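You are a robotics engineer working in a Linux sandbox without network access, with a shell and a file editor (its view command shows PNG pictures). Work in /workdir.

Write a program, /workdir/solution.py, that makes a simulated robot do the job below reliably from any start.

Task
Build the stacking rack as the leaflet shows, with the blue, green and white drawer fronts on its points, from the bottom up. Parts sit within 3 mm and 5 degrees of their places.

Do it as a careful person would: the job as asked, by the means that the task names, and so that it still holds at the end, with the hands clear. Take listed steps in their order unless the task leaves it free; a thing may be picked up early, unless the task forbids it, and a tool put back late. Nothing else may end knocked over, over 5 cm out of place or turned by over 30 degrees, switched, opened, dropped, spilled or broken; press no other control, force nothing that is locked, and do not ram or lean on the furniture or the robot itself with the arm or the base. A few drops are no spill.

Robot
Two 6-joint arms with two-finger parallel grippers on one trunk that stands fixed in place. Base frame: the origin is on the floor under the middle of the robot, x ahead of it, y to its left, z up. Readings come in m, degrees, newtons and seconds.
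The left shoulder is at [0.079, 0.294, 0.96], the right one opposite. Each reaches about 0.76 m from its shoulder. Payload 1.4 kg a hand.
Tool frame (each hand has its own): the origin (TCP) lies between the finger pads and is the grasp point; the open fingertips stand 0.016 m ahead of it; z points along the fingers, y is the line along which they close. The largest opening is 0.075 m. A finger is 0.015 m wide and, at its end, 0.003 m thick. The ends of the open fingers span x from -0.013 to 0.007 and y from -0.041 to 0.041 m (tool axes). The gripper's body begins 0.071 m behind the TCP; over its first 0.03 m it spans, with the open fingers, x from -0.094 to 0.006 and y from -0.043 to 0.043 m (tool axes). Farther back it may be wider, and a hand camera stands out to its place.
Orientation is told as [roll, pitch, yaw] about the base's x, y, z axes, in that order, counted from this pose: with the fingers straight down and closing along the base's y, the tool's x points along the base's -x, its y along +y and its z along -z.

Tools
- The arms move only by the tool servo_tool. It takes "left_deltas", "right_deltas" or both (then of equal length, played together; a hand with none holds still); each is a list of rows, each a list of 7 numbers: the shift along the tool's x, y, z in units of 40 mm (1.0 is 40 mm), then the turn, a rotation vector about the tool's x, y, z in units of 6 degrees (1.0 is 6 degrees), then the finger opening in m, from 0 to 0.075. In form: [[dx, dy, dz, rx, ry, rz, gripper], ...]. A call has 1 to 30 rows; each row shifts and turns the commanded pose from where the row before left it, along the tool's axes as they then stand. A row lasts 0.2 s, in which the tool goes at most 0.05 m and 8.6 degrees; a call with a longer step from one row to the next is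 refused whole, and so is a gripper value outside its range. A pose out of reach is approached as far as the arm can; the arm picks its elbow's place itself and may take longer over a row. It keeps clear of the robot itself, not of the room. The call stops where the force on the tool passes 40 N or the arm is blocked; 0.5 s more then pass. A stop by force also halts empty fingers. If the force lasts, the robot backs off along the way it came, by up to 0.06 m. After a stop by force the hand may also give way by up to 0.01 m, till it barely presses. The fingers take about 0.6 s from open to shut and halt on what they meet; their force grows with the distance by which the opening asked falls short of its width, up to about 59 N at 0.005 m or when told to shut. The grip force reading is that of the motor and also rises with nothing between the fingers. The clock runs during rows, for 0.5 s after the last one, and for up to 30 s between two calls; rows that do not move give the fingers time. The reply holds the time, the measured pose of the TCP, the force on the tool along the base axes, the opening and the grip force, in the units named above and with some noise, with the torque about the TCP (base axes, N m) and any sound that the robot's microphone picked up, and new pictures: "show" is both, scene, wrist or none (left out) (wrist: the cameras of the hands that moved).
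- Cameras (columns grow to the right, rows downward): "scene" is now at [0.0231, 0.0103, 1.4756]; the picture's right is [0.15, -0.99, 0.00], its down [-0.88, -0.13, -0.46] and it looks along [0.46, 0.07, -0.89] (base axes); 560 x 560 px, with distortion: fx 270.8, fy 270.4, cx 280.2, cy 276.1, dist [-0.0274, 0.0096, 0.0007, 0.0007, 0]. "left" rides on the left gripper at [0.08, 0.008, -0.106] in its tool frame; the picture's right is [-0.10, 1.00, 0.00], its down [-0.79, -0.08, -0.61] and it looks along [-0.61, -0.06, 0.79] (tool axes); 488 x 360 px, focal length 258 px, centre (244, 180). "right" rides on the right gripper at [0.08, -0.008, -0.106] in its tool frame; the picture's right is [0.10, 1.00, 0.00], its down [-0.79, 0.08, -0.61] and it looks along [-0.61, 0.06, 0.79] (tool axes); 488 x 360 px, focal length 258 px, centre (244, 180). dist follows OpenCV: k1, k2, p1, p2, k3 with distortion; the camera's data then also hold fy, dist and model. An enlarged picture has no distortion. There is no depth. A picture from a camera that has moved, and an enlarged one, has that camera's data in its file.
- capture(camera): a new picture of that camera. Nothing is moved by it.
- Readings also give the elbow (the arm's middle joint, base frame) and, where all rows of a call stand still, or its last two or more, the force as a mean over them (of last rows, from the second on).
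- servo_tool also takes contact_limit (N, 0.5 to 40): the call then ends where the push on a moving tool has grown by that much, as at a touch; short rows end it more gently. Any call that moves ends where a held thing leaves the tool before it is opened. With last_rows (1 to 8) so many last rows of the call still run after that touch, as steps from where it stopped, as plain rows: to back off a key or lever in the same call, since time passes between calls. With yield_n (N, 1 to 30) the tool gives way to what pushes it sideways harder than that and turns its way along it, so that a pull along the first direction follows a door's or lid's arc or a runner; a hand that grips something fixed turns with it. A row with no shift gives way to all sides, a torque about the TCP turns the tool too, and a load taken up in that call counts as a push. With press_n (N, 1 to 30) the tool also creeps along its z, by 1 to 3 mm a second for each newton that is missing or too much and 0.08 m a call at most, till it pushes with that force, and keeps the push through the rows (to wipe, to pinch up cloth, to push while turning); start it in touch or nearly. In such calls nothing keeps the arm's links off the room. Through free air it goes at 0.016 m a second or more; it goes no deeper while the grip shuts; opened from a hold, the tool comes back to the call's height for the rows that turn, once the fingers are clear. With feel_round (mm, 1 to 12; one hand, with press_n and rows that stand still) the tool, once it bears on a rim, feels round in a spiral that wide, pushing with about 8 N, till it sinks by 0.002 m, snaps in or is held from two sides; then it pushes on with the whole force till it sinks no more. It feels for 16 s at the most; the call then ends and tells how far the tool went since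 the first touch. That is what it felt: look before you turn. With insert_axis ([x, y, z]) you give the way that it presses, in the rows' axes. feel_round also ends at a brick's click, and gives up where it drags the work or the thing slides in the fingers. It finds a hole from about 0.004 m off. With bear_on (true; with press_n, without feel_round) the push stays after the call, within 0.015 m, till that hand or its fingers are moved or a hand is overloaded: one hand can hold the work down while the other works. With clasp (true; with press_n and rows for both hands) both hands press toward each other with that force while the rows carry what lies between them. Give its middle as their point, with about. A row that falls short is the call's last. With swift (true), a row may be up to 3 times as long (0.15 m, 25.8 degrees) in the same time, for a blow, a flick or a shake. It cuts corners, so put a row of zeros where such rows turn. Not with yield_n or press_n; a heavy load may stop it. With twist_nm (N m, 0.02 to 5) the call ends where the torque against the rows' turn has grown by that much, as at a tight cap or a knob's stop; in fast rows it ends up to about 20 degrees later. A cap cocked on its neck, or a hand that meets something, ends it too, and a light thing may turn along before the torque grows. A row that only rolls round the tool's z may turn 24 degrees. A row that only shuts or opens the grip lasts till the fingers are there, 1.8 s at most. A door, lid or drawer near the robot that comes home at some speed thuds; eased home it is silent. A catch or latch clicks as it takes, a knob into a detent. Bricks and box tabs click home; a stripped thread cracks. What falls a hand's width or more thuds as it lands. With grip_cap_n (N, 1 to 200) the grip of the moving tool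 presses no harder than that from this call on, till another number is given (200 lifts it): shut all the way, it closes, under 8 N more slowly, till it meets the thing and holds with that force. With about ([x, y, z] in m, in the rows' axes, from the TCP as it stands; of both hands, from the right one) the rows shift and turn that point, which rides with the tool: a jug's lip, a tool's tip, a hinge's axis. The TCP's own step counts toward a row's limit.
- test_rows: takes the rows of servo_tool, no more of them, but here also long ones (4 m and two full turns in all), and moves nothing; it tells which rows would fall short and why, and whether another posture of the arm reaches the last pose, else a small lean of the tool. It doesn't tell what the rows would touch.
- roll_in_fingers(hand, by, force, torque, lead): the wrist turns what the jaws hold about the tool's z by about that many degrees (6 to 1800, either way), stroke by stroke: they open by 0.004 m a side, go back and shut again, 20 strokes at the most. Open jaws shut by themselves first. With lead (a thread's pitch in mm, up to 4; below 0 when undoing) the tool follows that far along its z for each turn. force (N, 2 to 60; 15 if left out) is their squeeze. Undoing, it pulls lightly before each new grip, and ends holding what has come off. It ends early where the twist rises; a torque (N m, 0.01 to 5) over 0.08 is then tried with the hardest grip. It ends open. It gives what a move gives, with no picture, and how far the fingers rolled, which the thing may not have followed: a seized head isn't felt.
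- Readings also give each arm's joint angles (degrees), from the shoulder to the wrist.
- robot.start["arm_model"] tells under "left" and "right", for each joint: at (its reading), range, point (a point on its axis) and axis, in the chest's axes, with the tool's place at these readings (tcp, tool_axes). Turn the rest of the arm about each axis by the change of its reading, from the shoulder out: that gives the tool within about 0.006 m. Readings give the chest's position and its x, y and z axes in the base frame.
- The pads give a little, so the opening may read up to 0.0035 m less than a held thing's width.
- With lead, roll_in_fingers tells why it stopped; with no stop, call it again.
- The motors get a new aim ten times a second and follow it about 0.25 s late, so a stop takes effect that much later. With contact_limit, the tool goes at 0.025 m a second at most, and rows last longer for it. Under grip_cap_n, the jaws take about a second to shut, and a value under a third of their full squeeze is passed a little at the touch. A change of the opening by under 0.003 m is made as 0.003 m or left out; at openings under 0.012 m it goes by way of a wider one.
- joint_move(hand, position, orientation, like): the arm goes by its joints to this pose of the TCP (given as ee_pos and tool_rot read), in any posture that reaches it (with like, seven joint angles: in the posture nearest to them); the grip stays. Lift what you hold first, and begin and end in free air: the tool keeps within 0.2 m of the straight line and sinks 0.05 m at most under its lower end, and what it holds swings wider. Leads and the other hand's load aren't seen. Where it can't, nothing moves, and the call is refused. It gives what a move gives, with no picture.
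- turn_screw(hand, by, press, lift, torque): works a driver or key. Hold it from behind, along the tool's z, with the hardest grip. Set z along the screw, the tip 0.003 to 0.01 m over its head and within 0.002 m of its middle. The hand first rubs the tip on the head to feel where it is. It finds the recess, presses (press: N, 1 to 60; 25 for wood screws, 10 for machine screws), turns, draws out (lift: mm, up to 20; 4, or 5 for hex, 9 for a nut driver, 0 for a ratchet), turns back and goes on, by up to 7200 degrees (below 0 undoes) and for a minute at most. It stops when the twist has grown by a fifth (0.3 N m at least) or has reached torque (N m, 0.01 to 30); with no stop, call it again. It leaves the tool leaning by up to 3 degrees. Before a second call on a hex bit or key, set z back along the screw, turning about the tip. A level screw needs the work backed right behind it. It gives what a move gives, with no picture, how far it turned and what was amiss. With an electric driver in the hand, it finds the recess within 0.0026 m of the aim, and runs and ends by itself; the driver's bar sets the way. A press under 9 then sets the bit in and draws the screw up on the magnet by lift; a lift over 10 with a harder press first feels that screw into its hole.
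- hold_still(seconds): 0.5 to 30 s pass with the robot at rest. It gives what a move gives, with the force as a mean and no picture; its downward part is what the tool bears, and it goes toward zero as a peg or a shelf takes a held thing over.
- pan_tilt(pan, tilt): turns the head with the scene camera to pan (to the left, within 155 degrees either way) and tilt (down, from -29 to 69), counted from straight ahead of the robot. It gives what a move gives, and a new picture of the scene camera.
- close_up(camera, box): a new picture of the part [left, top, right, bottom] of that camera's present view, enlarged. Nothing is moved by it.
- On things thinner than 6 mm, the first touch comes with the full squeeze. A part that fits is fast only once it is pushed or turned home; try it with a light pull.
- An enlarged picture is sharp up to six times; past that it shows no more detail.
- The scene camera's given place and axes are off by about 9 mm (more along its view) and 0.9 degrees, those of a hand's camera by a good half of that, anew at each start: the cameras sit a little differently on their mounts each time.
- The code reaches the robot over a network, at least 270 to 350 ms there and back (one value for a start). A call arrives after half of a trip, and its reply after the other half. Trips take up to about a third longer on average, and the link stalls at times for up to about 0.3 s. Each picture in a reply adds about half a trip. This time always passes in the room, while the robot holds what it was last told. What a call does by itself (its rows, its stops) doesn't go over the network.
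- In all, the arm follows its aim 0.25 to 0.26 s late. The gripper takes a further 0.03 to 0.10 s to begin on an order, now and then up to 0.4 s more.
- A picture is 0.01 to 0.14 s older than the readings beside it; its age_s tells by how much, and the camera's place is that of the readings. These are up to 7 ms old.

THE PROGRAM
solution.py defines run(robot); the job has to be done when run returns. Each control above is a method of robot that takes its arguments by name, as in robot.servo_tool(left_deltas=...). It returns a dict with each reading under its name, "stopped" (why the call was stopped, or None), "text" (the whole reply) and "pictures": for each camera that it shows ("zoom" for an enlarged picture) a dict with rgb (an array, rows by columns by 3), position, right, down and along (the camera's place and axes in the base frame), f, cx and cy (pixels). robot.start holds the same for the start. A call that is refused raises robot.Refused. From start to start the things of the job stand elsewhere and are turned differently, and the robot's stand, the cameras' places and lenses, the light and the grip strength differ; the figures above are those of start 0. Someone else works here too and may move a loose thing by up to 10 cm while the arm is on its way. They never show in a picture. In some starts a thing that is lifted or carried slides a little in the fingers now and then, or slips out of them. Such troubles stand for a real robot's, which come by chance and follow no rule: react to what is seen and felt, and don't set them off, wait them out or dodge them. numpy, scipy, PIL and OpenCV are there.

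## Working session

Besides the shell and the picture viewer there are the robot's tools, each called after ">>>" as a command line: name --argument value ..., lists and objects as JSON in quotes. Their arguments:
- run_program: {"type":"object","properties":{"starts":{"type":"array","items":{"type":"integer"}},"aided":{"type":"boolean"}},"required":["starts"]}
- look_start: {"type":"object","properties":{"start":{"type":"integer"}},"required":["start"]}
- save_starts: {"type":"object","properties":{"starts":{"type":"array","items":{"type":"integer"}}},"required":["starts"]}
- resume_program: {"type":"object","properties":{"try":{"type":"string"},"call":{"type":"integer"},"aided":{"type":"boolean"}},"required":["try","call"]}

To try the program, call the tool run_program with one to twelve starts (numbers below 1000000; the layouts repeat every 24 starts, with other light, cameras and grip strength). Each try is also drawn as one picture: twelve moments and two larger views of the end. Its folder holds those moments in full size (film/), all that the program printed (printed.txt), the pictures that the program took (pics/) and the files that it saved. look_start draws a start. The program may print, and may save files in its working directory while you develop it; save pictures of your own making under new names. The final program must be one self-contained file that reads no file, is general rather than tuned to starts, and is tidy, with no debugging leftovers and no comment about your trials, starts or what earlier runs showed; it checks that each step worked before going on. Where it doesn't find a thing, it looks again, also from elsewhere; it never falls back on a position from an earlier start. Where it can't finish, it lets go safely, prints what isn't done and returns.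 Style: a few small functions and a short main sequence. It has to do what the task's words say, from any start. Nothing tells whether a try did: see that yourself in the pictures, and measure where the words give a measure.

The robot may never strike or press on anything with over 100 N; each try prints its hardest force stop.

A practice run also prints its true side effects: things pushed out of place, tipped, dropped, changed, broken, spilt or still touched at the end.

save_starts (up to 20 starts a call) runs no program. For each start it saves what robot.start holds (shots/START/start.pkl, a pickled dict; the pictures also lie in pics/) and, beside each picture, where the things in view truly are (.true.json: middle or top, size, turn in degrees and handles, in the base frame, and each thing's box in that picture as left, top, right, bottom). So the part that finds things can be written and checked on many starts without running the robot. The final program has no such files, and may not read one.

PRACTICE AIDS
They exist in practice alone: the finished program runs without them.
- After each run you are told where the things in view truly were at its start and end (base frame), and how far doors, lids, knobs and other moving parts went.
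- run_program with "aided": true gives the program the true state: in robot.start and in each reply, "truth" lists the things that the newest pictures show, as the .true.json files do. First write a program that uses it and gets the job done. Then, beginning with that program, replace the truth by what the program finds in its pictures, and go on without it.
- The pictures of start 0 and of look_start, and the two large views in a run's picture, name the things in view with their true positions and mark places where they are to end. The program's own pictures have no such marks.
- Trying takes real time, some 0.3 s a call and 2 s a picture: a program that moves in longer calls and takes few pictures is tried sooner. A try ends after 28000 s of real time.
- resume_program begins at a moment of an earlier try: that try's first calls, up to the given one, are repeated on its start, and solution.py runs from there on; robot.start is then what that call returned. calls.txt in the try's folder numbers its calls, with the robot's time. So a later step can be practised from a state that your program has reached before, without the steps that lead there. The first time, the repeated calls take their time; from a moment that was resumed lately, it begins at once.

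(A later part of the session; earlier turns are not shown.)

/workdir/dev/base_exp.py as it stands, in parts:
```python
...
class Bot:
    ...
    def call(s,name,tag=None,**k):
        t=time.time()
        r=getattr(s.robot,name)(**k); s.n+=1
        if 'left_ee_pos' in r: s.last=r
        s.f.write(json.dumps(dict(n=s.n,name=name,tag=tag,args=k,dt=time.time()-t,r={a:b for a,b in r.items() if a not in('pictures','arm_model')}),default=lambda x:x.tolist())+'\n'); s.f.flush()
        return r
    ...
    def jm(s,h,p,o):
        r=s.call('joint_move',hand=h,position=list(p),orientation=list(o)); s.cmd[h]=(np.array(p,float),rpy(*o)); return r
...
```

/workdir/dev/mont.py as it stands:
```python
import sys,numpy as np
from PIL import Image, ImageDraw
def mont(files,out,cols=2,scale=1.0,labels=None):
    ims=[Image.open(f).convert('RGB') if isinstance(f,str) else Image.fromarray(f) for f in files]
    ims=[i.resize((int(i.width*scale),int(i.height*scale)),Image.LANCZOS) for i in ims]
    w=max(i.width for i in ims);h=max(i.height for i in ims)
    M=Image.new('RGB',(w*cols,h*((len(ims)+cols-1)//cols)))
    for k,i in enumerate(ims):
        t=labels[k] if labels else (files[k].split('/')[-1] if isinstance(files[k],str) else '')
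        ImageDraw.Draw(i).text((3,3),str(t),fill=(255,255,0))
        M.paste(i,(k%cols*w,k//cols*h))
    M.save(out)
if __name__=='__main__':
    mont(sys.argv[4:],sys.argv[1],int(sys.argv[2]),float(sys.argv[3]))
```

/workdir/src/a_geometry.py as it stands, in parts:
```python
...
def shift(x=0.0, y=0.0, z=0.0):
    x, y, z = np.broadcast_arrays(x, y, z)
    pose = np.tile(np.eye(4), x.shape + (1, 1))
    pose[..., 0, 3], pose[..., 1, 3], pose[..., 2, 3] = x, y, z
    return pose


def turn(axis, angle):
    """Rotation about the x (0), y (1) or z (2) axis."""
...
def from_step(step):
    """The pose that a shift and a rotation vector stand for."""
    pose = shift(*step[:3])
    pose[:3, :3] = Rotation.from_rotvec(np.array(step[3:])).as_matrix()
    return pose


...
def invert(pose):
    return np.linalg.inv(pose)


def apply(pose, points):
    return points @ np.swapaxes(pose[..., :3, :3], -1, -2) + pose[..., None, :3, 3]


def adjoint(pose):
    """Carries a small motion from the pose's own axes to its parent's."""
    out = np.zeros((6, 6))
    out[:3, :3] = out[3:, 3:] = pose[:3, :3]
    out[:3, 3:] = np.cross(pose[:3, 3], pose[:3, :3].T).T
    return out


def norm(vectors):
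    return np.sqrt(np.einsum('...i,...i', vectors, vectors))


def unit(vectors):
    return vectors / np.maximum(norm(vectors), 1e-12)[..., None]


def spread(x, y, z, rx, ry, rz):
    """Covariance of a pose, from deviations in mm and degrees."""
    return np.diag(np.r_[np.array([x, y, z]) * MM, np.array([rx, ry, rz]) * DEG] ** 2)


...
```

```bash
cd /workdir; cat > src/b_shapes.py <<'E'


# ---------------------------------------------------------------- the parts' shapes (mm)
# An edge is sampled in rows of: point, tangent, the normals of its two faces, and a radius that
# is not zero only for the outline of a barrel, whose place depends on the view.
# A solid is a row of: centre, half sizes, and the radius that rounds it as seen from above.

def edge_line(a, b, normal_a, normal_b, radius=0.0):
    count = max(2, int(norm(np.subtract(b, a)) / 4))
    points = np.linspace(a, b, count + 2)[1:-1]
    rest = np.r_[unit(np.subtract(b, a)), normal_a, normal_b, radius * MM]
    return np.c_[points * MM, np.tile(rest, (count, 1))]


def frustum_edges(foot, top):
    """The edges between two four-cornered outlines that run anticlockwise."""
    foot, top = np.array(foot, float), np.array(top, float)
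    sides = unit(np.cross(np.roll(foot, -1, 0) - foot, top - foot))
    return [edge for i in range(4) for edge in (edge_line(foot[i - 1], foot[i], -Z, sides[i - 1]),
                                                edge_line(top[i - 1], top[i], Z, sides[i - 1]),
                                                edge_line(foot[i], top[i], sides[i - 1], sides[i]))]


def slab_edges(length, width, height):
    corners = np.array([[1, 1, 0], [-1, 1, 0], [-1, -1, 0], [1, -1, 0]]) * [length / 2, width / 2, 0]
    return frustum_edges(corners, corners + height * Z)


def ring_edge(x, y, z, radius, slope_a, slope_b):
    """A circle between two faces; a slope is the angle of a face's normal above the horizon."""
    angles = np.linspace(0, 2 * np.pi, int(8 + 1.6 * radius), endpoint=False)
    out = np.c_[np.cos(angles), np.sin(angles), 0 * angles]
    normals = [out * np.cos(slope * DEG) + Z * np.sin(slope * DEG) for slope in (slope_a, slope_b)]
    return np.c_[(out * radius + [x, y, z]) * MM, np.cross(Z, out), normals[0], normals[1], 0 * angles]


def barrel_edges(x, y, low, high, radius):
    return [edge_line((x, y, low), (x, y, high), 0 * Z, 0 * Z, side * radius) for side in (-1, 1)]


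def pin_edges(x, y, low, high):
    return [*barrel_edges(x, y, low, high - 2, 5), ring_edge(x, y, high - 1.7, 5, 0, 45),
            ring_edge(x, y, high, 3.3, 90, 90)]


def point_edges(x):
    corners = np.array([X, Y, -X, -Y])
    return frustum_edges(7.7 * corners + [x, 0, 10], 1.7 * corners + [x, 0, 22])


def hole_edges(x):
    return [ring_edge(x, 0, 10, 5.4, 90, 90), ring_edge(x, 0, 0, 5.4, -90, -90)]


def slab(length, width, height):
    return [0, 0, height / 2, length / 2, width / 2, height / 2, 0]


def rod(x, y, low, high, radius):
    return [x, y, (low + high) / 2, 0, 0, (high - low) / 2, radius]


PINS = [(x, y) for x in (-85, 85) for y in (-64, 64)]
SHAPES = {
    'base': ([slab(230, 176, 18), *(rod(x, y, 18, 48, 5) for x, y in PINS)],
             [*slab_edges(230, 176, 18), *(edge for x, y in PINS for edge in pin_edges(x, y, 18, 48))]),
    'rail': ([slab(158, 26, 10), rod(-28, 0, 10, 22, 5), rod(28, 0, 10, 22, 5)],
             [*slab_edges(158, 26, 10), *hole_edges(-64), *hole_edges(64), *point_edges(-28), *point_edges(28)]),
    'tie': ([slab(200, 25, 10)], [*slab_edges(200, 25, 10), *hole_edges(-85), *hole_edges(85)]),
    'post': ([rod(0, 0, 0, 62, 11), rod(0, 0, 62, 90, 5)],
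             [*barrel_edges(0, 0, 0, 62, 11), ring_edge(0, 0, 0, 11, -90, 0), ring_edge(0, 0, 19, 11, 0, 0),
              ring_edge(0, 0, 62, 11, 0, 90), *pin_edges(0, 0, 62, 90)]),
    'front': ([slab(240, 90, 18), rod(0, 0, 18, 42, 11)],
              [*slab_edges(240, 90, 18), *barrel_edges(0, 0, 29, 39, 11), ring_edge(0, 0, 41, 10.3, 30, 90)]),
}
E
cat > src/c_filter.py <<'E'


# ---------------------------------------------------------------- what is known, and how well

class Belief:
    """The shared covariance of all unknowns; each unknown owns six numbers of it."""

    def __init__(self):
        self.cov = np.zeros((0, 0))
        self.unknowns = []

    def add(self, unknown, cov):
        unknown.belief, unknown.slot = self, slice(len(self.cov), len(self.cov) + 6)
        self.unknowns.append(unknown)
        self.cov = np.pad(self.cov, (0, 6))
        self.loosen(unknown, cov)

    def loosen(self, unknown, cov, keep=1.0):
        """Keeps a share of what was known of the unknown, and adds doubt."""
        self.cov[unknown.slot] *= keep
        self.cov[:, unknown.slot] *= keep
        self.cov[unknown.slot, unknown.slot] += cov

    def fuse(self, jacobian, information, pull):
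        cross = self.cov @ jacobian.T
        gain = cross @ np.linalg.inv(np.eye(6) + information @ jacobian @ cross)
        self.cov -= gain @ information @ cross.T
        self.cov = (self.cov + self.cov.T) / 2
        for unknown in self.unknowns:
            unknown.correct(gain[unknown.slot] @ pull)


class Angles:
    """Six unknown joint errors."""

    def __init__(self, belief, cov):
        self.value = np.zeros(6)
        belief.add(self, cov)

    def correct(self, step):
        self.value = self.value + step


class Frame:
    """An unknown pose, given in its parent's axes."""

    def __init__(self, belief, parent, local, cov):
        self.parent, self.local = parent, local
        belief.add(self, cov)

    def correct(self, step):
        if step.any():
            self.local = self.local @ from_step(step)

    def pose(self):
        return self.parent.pose() @ self.local if self.parent else self.local

    def jacobian(self):
        """How the unknowns move this frame."""
        out = self.parent.jacobian() if self.parent else np.zeros((6, len(self.belief.cov)))
        out[:, self.slot] += adjoint(self.pose())
        return out

    def carry(self, cov, axes):
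        """A covariance that is given at another pose, in this frame's own terms."""
        move = adjoint(invert(self.pose()) @ axes)
        return move @ cov @ move.T

    def attach(self, parent, pose, cov, axes):
        self.parent, self.local = parent, invert(parent.pose()) @ pose
        self.belief.loosen(self, self.carry(cov, axes), keep=0.0)


class Part(Frame):
    """A part of the rack. It is loose on the table, held by an arm, or fitted on the base."""

    def __init__(self, table, name):
        super().__init__(table.belief, table, np.eye(4), np.zeros((6, 6)))
        self.name, self.kind = name, name.split()[-1]
        solids, edges = SHAPES[self.kind]
        self.solids, self.edges = np.array(solids) * MM, np.concatenate(edges)
        self.found = False


class Solids:
    """The solids of some parts, at their poses."""

    def __init__(self, placed):
        placed = list(placed)
        self.poses = np.array([pose @ shift(*row[:3]) for part, pose in placed for row in part.solids]).reshape(-1, 4, 4)
        self.sizes = np.array([row[3:] for part, _ in placed for row in part.solids]).reshape(-1, 4)

    def distance(self, points, limit):
        """Signed distance from each point to the nearest solid, up to the limit."""
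        flat = points.reshape(-1, 3)
        best = np.full(len(flat), limit)
        for pose, size in zip(self.poses, self.sizes):
            reach = np.abs(pose[:3, :3]) @ (size[:3] + size[3] * (X + Y)) + limit
            near = np.flatnonzero(np.abs(flat[:, 2] - pose[2, 3]) < reach[2])
            near = near[(np.abs(flat[near, :2] - pose[:2, 3]) < reach[:2]).all(1)]
            if len(near):
                x, y, z = (np.abs((flat[near] - pose[:3, 3]) @ pose[:3, :3]) - size[:3]).T
                best[near] = np.minimum(best[near], corner_distance(corner_distance(x, y) - size[3], z))
        return best.reshape(points.shape[:-1])

    def hide(self, eye, points):
        """Which points lie behind a solid, as seen from the eye."""
        hidden = np.zeros(len(points), bool)
        for pose, size in zip(self.poses, self.sizes):
            start, rays = (eye - pose[:3, 3]) @ pose[:3, :3], (points - eye) @ pose[:3, :3] + 1e-12
            half = size[:3] + size[3] * (X + Y) - 0.8 * MM
            a, b = (-half - start) / rays, (half - start) / rays
            enter, leave = np.minimum(a, b).max(1).clip(0), np.maximum(a, b).min(1).clip(None, 1)
            hit = enter < leave
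            if size[3] and hit.any():
                nearest = np.clip(-(rays[:, :2] @ start[:2]) / norm(rays[:, :2]) ** 2, enter, leave)
                hit &= norm(start[:2] + nearest[:, None] * rays[:, :2]) < half[0]
            hidden |= hit
        return hidden


def corner_distance(a, b):
    return np.hypot(np.maximum(a, 0), np.maximum(b, 0)) + np.minimum(np.maximum(a, b), 0)
E
cat > src/d_vision.py <<'E'


# ---------------------------------------------------------------- matching edges

class View:
    """A pinhole picture and the frame of the camera that took it."""

    def __init__(self, picture, camera):
        self.rgb, self.camera, self.f = np.ascontiguousarray(picture['rgb']), camera, picture['f']
        self.centre = np.array([picture['cx'], picture['cy']]) - 0.5
        self.size = np.array(self.rgb.shape[1::-1])
        mix = np.array([[1, 1, 1], [3, 0, -3], [-2, 4, -2]], np.float32) / (3 * np.median(self.rgb[::4, ::4]))
        self.colour = cv2.transform(self.rgb.astype(np.float32), mix.astype(np.float32))
        self.faint, self.gaps = self.find_edges()

    def find_edges(self):
        """The contrast that counts as an edge, and for eight directions the way to the nearest one."""
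        smooth = cv2.GaussianBlur(self.colour, (0, 0), 0.8)
        dx, dy = (cv2.Sobel(smooth, cv2.CV_16S if False else -1, *order, scale=1 / 8) for order in ((1, 0), (0, 1)))
        xx, yy, xy = (np.einsum('ijk,ijk->ij', a, b) for a, b in ((dx, dx), (dy, dy), (dx, dy)))
        strength, angle = np.sqrt(xx + yy), np.arctan2(2 * xy, xx - yy) / 2
        faint = max(0.012, 2.2 * float(np.percentile(strength[::3, ::3][strength[::3, ::3] > 0], 35)))
        gradient = [(np.minimum(strength / faint, 200) * 100 * f(angle)).astype(np.int16) for f in (np.cos, np.sin)]
        ridge = cv2.Canny(*gradient, 100, 160, L2gradient=True) > 0
        gaps = []
        for direction in np.arange(8) * np.pi / 8:
            along = ridge.copy()
            along[ridge] = np.abs(np.cos(angle[ridge] - direction)) > 0.92
            gap = cv2.distanceTransform((~along).astype(np.uint8), cv2.DIST_L2, 3)
            gaps.append(np.minimum(4 * gap, 255).astype(np.uint8))
        return faint, np.array(gaps)

    def project(self, local):
        """Pixels of points that are given in the camera's axes."""
        return local[..., :2] / np.maximum(local[..., 2:], 1e-3) * self.f + self.centre

    def shows(self, pixels, border=4):
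        return ((pixels > border) & (pixels < self.size - 1 - border)).all(-1)

    def outline(self, part, pose, solids, balls):
        """Points and tangents, in the part's axes, of its edges that this view should show."""
        eye = self.camera.pose()
        points, tangents, normal_a, normal_b, radius = np.split(part.edges, [3, 6, 9, 12], 1)
        sight = (invert(pose) @ eye)[:3, 3] - points
        points = points + radius * unit(np.cross(tangents, sight))
        widths = np.array([(n * sight).sum(1) for n in (normal_a, normal_b)]) * self.f * 10 * MM / norm(sight) ** 2
        keep = ((widths.max(0) > 2) | (radius[:, 0] != 0)) & ~((widths > 0.4) & (widths < 2)).any(0)
        keep &= norm(np.cross(tangents, unit(sight))) > 0.3
        world = apply(pose, points)
        keep &= self.shows(self.project(apply(invert(eye), world)))
        keep[keep] = ~solids.hide(eye[:3, 3], world[keep])
        if keep.any() and len(balls):
            rays, offsets = world[keep] - eye[:3, 3], balls[:, :3] - eye[:3, 3]
            nearest = np.clip(rays @ offsets.T / norm(rays)[:, None] ** 2, 0, 1)
            keep[keep] = (norm(nearest[..., None] * rays[:, None] - offsets) > balls[:, 3] + 2 * MM).all(1)
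        return points[keep], tangents[keep]

    def linearise(self, pose, points, tangents):
        """Pixels, edge normals, and how a small motion of the pose moves the pixels."""
        relative = invert(self.camera.pose()) @ pose
        local = apply(relative, points)
        lens = np.zeros((len(points), 2, 3))
        lens[:, 0, 0] = lens[:, 1, 1] = 1
        lens[:, :, 2] = -local[:, :2] / local[:, 2:]
        lens = lens * (self.f / local[:, 2, None, None]) @ relative[:3, :3]
        normals = unit(np.einsum('ijk,ik->ij', lens, tangents))[:, ::-1] * [1, -1]
        return self.project(local), normals, np.concatenate([lens, np.cross(points[:, None], lens)], 2)

    def search(self, pose, points, tangents, cov):
        """The motion of the pose, within the covariance, that best lays the points on edges."""
        every = 1 + len(points) // 120
        pixels, normals, slopes = self.linearise(pose, points[::every], tangents[::every])
        root = np.linalg.cholesky(cov + 1e-14 * np.eye(6))
        slopes = slopes @ root
        gram = np.einsum('ijk,ijl->kl', slopes, slopes) / len(slopes)
        reach = np.sqrt(np.trace(gram))
        if reach < 1.0:
            return np.zeros(6)
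        directions = np.round(np.arctan2(normals[:, 1], normals[:, 0]) / np.pi * 8).astype(int) % 8
        random = np.random.default_rng(0)
        tries = random.standard_normal((int(np.clip(200 * reach, 300, 3000)), 6)) * 1.2
        tries[0] = 0
        for blur in np.geomspace(max(reach / 3, 1.2), 1.0, 2 + int(1.5 * np.log2(reach))):
            moved = (pixels + 0.5).astype(np.float32) + (tries @ slopes.reshape(-1, 6).T).reshape(len(tries), -1, 2)
            u, v = (np.clip(moved[..., i], 0, self.size[i] - 1).astype(np.int32) for i in (0, 1))
            closeness = np.exp(-0.5 * (np.arange(256) / 4 / blur) ** 2)
            scores = closeness[self.gaps[directions, v, u]].mean(1) - 0.004 * norm(tries) ** 2
            best = tries[np.argsort(-scores)[:20]]
            scatter = np.linalg.cholesky(np.linalg.inv(4 * np.eye(6) + 4 * gram / blur ** 2))
            tries = np.r_[best, np.repeat(best, 20, 0) + random.standard_normal((400, 6)) @ scatter.T]
        return root @ best[0]

    def nearest_edges(self, pixels, normals, reach):
        """For each pixel, the way along its normal to the best edge; NaN where there is none."""
        steps = np.arange(-reach - 2.5, reach + 2.6, 0.5)
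        spots = (pixels[:, None, None] + steps[:, None, None] * normals[:, None, None]
                 + np.array([-1.2, 0, 1.2])[:, None] * (normals[:, ::-1] * [1, -1])[:, None, None])
        spots = spots.reshape(len(pixels), -1, 2).astype(np.float32)
        profile = cv2.remap(self.colour, spots, None, cv2.INTER_LINEAR, borderMode=cv2.BORDER_REPLICATE)
        profile = profile.reshape(len(pixels), len(steps), 3, 3).mean(2)
        slope = 2 * norm(gaussian_filter1d(profile, 1.4, axis=1, order=1))
        before, here, after = slope[:, :-2], slope[:, 1:-1], slope[:, 2:]
        peaks = (here > before) & (here >= after) & (here > self.faint) & (np.abs(steps[1:-1]) <= reach)
        ways = steps[1:-1] + 0.25 * (before - after) / np.minimum(before - 2 * here + after, -1e-9)
        best = (peaks * here * np.exp(-(steps[1:-1] / reach) ** 2)).argmax(1)
        return np.where(peaks.any(1), ways[np.arange(len(pixels)), best], np.nan)

    def fit(self, pose, points, tangents, cov, search_cov):
        """Fits the pose to the picture: the share of points on edges, the motion, and its evidence."""
        step = self.search(pose, points, tangents, search_cov)
        for reach, tolerance in ((3, 1.0), (2, 0.6), (2, 0.5)):
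            pixels, normals, slopes = self.linearise(pose @ from_step(step), points, tangents)
            misses = self.nearest_edges(pixels, normals, reach)
            matched = np.isfinite(misses)
            slopes = np.einsum('ij,ijk->ik', normals, slopes)[matched]
            wanted = misses[matched] + slopes @ step
            noise = (0.25 ** 2 + (norm(slopes[:, :3]) * 0.15 * MM) ** 2) * max(3, matched.sum() / 12)
            for _ in range(3):
                weights = 1 / noise / (1 + ((wanted - slopes @ step) / tolerance) ** 2)
                information, pull = (slopes.T * weights) @ slopes, (slopes.T * weights) @ wanted
                step = cov @ np.linalg.solve(np.eye(6) + information @ cov, pull)
        share = np.exp(-0.5 * (wanted - slopes @ step) ** 2).sum() / len(points)
        return share, step, information, pull
E
sed -i 's/cv2.CV_16S if False else -1/-1/' src/d_vision.py
cat > dev/lib.py <<'E'
import sys,json,pickle,glob,time,os
sys.path.insert(0,'/workdir/dev')
def source(upto='z'):
    return ''.join(open(f).read() for f in sorted(glob.glob('/workdir/src/*.py')) if os.path.basename(f)[0]<=upto)
from PIL import Image
def load(png):
    d=json.load(open(png[:-4]+'.json')); import numpy as np
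    d={k:(np.array(v) if isinstance(v,list) else v) for k,v in d.items()}
    d['rgb']=np.array(Image.open(png).convert('RGB')); return d
from mont import mont
E
cat dev/base_exp.py > solution.py; cat >> solution.py <<'E'
def run(robot):
    b=Bot(robot)
    b.jm('left',[0.06,0.62,1.0],[0,-10,90]); b.jm('right',[0.06,-0.62,1.0],[0,-10,-90])
    b.call('pan_tilt',pan=12,tilt=52)
    for v in (120,300):
        for u in (10,190,370):
            b.call('close_up',camera='scene',box=[u-3,v-3,u+183,v+183])
E
python3 - <<'E'
import numpy as np
c=np.array([0.025,0.01,1.48]);pan,tilt=np.radians([12,52])
a=np.array([np.cos(pan)*np.cos(tilt),np.sin(pan)*np.cos(tilt),-np.sin(tilt)]);r=np.array([np.sin(pan),-np.cos(pan),0]);d=np.cross(a,r)
for p in [(0.2,0.95),(0.2,-0.6),(0.95,0.95),(0.95,-0.6),(0.2,0.2),(0.95,0.2),(0.7,-0.6)]:
    D=np.r_[p,0.74]-c; print(p,(280+275*D@r/(D@a)).round(),(276+275*D@d/(D@a)).round())
E
```

```text
(0.2, 0.95) -20.0 333.0
(0.2, -0.6) 565.0 465.0
(0.95, 0.95) 121.0 186.0
(0.95, -0.6) 484.0 235.0
(0.2, 0.2) 222.0 388.0
(0.95, 0.2) 282.0 208.0
(0.7, -0.6) 502.0 287.0
```

```bash
cd /workdir; cat > src/e_world.py <<'E'


# ---------------------------------------------------------------- the table and what is on it

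FRONTS = ['blue front', 'green front', 'white front']
STOCK = ['base', *FRONTS, *['tie'] * 2, *['rail'] * 6, *['post'] * 8]
NO_BALLS = np.zeros((0, 4))


class World:
    """The parts, and the work of keeping their poses in step with the pictures."""

    def __init__(self):
        self.belief = Belief()
        self.table = Frame(self.belief, None, shift(z=0.74), spread(0, 0, 10, 0, 0, 0))
        self.parts = [Part(self.table, name) for name in STOCK]
        self.base = self.parts[0]

    def known(self, *but):
        return [part for part in self.parts if part.found and part not in but]

    def loose(self, *but):
        return [part for part in self.known(self.base, *but) if part.parent is self.table]

    def solids(self, *but):
        return Solids((part, part.pose()) for part in self.known(*but))

    def relation(self, view, part):
        """Jacobian and covariance of the part's pose as the camera sees it."""
        jacobian = adjoint(invert(part.pose())) @ (part.jacobian() - view.camera.jacobian())
        return jacobian, jacobian @ self.belief.cov @ jacobian.T

    def register(self, view, outlines):
        """Aligns the camera roughly with all the given parts at once."""
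        lead = max(outlines, key=lambda part: len(outlines[part][0]))
        moves = {part: invert(lead.pose()) @ part.pose() for part in outlines}
        points = np.concatenate([apply(moves[part], outlines[part][0]) for part in outlines])
        tangents = np.concatenate([outlines[part][1] @ moves[part][:3, :3].T for part in outlines])
        jacobian, cov = self.relation(view, lead)
        slopes = view.linearise(lead.pose(), points, tangents)[2]
        gram = np.einsum('ijk,ijl->kl', slopes, slopes) / len(slopes)
        if np.trace(gram @ cov) > 4 ** 2:
            self.belief.fuse(jacobian, gram, gram @ view.search(lead.pose(), points, tangents, cov))

    def align(self, view, part, outline, doubt=None):
        """Fits one part; with a doubt, it is also sought farther off. Gives the share that matched."""
        jacobian, cov = self.relation(view, part)
        share, _, information, pull = view.fit(part.pose(), *outline, cov, cov)
        if doubt is not None:
            wide = view.fit(part.pose(), *outline, cov + doubt, cov + doubt)
            if wide[0] > max(share + 0.12, 0.45):
                self.belief.loosen(part, doubt)
                share, _, information, pull = wide
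        if share > 0.4:
            self.belief.fuse(jacobian, information, pull)
        return share

    def observe(self, view, balls=NO_BALLS, doubts=(), limit=0.5):
        """Updates everything from one picture. Gives each part in sight its matched share and size."""
        def outlines(parts):
            solids = self.solids()
            drawn = {part: view.outline(part, part.pose(), solids, balls) for part in parts}
            return {part: outline for part, outline in drawn.items() if len(outline[0]) >= 14}

        near = [part for part in self.known() if norm((part.pose() - view.camera.pose())[:3, 3]) < limit]
        resting = outlines(part for part in near if part.parent in (self.table, self.base))
        if resting:
            self.register(view, resting)
        seen = outlines(near)
        order = sorted(seen, key=lambda part: (part in doubts, -len(seen[part][0])))
        return {part: (self.align(view, part, seen[part], dict(doubts).get(part)), len(seen[part][0])) for part in order}
E
cat >> dev/lib.py <<'E'
def overlay(G,world,view,balls=None,scale=2,shares=None):
    import cv2,numpy as np
    im=cv2.resize(view.rgb,None,fx=scale,fy=scale,interpolation=cv2.INTER_CUBIC); S=world.solids()
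    for part in world.known():
        P,T=view.outline(part,part.pose(),S,G['NO_BALLS'] if balls is None else balls)
        if not len(P): continue
        uv,n,_=view.linearise(part.pose(),P,T); m=view.nearest_edges(uv,n,2)
        for u,e in zip(uv,m): cv2.circle(im,tuple(int(x) for x in ((u+.5)*scale-.5)*16),14,(0,255,0) if abs(e)<1 else (255,0,0),-1,cv2.LINE_AA,4)
        if shares and part in shares: cv2.putText(im,'%.2f'%shares[part][0],tuple(int(x) for x in uv.mean(0)*scale),0,0.45,(0,255,255),1,cv2.LINE_AA)
    return im
E
cat > dev/t1.py <<'E'
from lib import *
exec(source('e'))
np.set_printoptions(precision=2,suppress=True,linewidth=170)
ims=[];stats={}
for k in range(12):
    tr=json.load(open(f'../shots/{k}/pics/000_scene.true.json'))['things']
    for n in ('004','006','008'):
        p=load(f'../runs/006_start{24+k}/pics/{n}_zoom.png'); w=World()
        T=shift(*p['position']);T[:3,:3]=Rotation.from_matrix(np.stack([p['right'],p['down'],p['along']],1)).as_matrix()
        cam=Frame(w.belief,None,T,spread(8,8,12,.9,.9,.9))
        for t in tr:
            nm={'rack base':'base','pointed rail':'rail','rack post':'post','blue slab front':'blue front','green slab front':'green front'}[t['name']]
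            q=[q for q in w.parts if q.name==nm and not q.found][0];q.found=True
            P=shift(*t['centre'][:2],0.74)@turn(2,(t['yaw']+90*(nm=='rail'))*DEG);q.attach(w.table,P,spread(1,1,.1,.05,.05,1),P)
        t0=time.time();v=View(p,cam);t1=time.time();sh=w.observe(v,limit=2);t2=time.time()
        if k<3:print(k,n,'%.3f %.3f faint %.3f'%(t1-t0,t2-t1,v.faint),' '.join('%s %.2f/%d'%(a.name[:4],*b) for a,b in sh.items()))
        if k==9 and n!='004': ims.append(overlay(globals(),w,v,shares=sh,scale=1.5))
        def col(pts):
            uv=v.project(apply(invert(cam.pose()),pts));uv=uv[v.shows(uv)].round().astype(int);return v.rgb[uv[:,1],uv[:,0]].astype(float)
        g=np.mgrid[.33:.75:.01,-.35:.75:.01].reshape(2,-1).T;tab=np.median(col(np.c_[g,0.74+0*g[:,0]]),0)
        stats.setdefault('table',[]).append(tab/100)
        for a,(s,c) in sh.items():
            if s<0.5: continue
            pts={'base':[(x,y,18) for x in(-60,0,60) for y in(-40,0,40)],'rail':[(x,y,10) for x in(-45,0,45) for y in(-5,0,5)],'front':[(x,y,18) for x in(-90,-60,60,90) for y in(-20,0,20)],'post':[(8*np.cos(t),8*np.sin(t),62) for t in range(7)]+[(0,0,90)]}[a.kind]
            c=col(apply(a.pose(),np.array(pts)*MM))
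            if len(c)>3: stats.setdefault(a.name,[]).append(np.log(np.median(c,0)/tab))
            if a.kind=='post':
                c=col(apply(a.pose(),np.array([(0,0,z) for z in (15,25,30,35)])*MM))
                if len(c)>3: stats.setdefault('side',[]).append(np.log(np.median(c,0)/tab))
M=np.array([[1/3,1/3,1/3],[1,0,-1],[-.5,1,-.5]])
for a,b in stats.items():
    b=np.array(b)@M.T;print(a,len(b),b.mean(0),b.std(0),b.min(0),b.max(0))
mont(ims,'../v/a.png',2)
E
cd dev; python3 t1.py
```

```text
0 004 0.050 0.091 faint 0.015 base 0.87/351 blue 0.93/240 gree 0.92/221 rail 0.95/168 rail 0.94/163 rail 0.96/135 post 0.89/16 post 0.92/16
0 006 0.039 0.120 faint 0.014 base 0.88/353 rail 0.93/176 rail 0.94/168 gree 0.90/156 blue 0.92/144 rail 0.92/127 rail 0.92/123 rail 0.95/122 post 0.80/99 post 0.85/98 post 0.80/97 post 0.86/97 post 0.88/97 post 0.83/96 post 0.79/96 post 0.80/96
0 008 0.036 0.099 faint 0.012 rail 0.92/166 rail 0.94/127 rail 0.94/125 rail 0.92/119 post 0.83/97 post 0.84/97 post 0.81/97 post 0.84/96 post 0.82/96 post 0.89/96 post 0.85/95 post 0.81/94 rail 0.98/52
1 004 0.036 0.074 faint 0.027 base 0.86/361 blue 0.92/275 gree 0.89/275 rail 0.88/45 rail 0.98/42
1 006 0.035 0.138 faint 0.027 base 0.87/361 rail 0.94/201 rail 0.92/201 rail 0.92/197 rail 0.78/190 gree 0.86/179 blue 0.90/144 post 0.75/100 post 0.75/100 post 0.78/99 post 0.78/98 post 0.80/98 post 0.80/98 rail 0.97/31 post 0.82/16
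1 008 0.033 0.110 faint 0.025 rail 0.94/201 rail 0.95/201 rail 0.92/201 rail 0.90/127 base 0.83/123 rail 0.90/109 post 0.78/100 post 0.78/99 post 0.76/99 post 0.76/99 post 0.81/98 post 0.76/98 post 0.72/98 post 0.72/96
2 004 0.035 0.082 faint 0.018 base 0.84/363 blue 0.88/276 gree 0.86/257 rail 0.88/99 rail 0.97/43 rail 0.95/34
2 006 0.036 0.144 faint 0.018 base 0.84/362 rail 0.89/201 rail 0.90/201 rail 0.91/199 rail 0.94/197 rail 0.87/193 gree 0.83/132 post 0.80/103 post 0.81/103 post 0.80/102 post 0.78/100 post 0.79/99 post 0.83/99 post 0.79/99 blue 0.86/96 post 0.90/28
2 008 0.034 0.111 faint 0.015 rail 0.90/201 rail 0.92/201 rail 0.87/197 rail 0.91/180 rail 0.92/156 post 0.75/102 post 0.81/101 post 0.81/101 post 0.81/101 post 0.83/101 post 0.82/100 post 0.82/99 post 0.75/99
table 36 [ 0.95  0.49 -0.03] [0.13 0.09 0.01] [ 0.72  0.32 -0.05] [ 1.21  0.64 -0.01]
base 25 [ 0.48 -0.05  0.05] [0.03 0.03 0.01] [ 0.44 -0.08  0.03] [0.54 0.01 0.07]
blue front 20 [-0.05 -0.89 -0.03] [0.03 0.02 0.01] [-0.09 -0.96 -0.06] [ 0.02 -0.85 -0.02]
green front 21 [ 0.52 -0.38  0.1 ] [0.02 0.02 0.01] [ 0.49 -0.43  0.09] [ 0.57 -0.34  0.12]
rail 126 [ 0.61 -0.08  0.05] [0.05 0.04 0.01] [ 0.47 -0.17  0.03] [0.73 0.05 0.09]
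post 178 [ 0.44 -0.45 -0.01] [0.1  0.02 0.01] [ 0.22 -0.51 -0.02] [ 0.69 -0.37  0.01]
side 181 [-0.25 -0.08 -0.01] [0.07 0.04 0.01] [-0.4  -0.35 -0.04] [ 0.23 -0.02  0.03]
```

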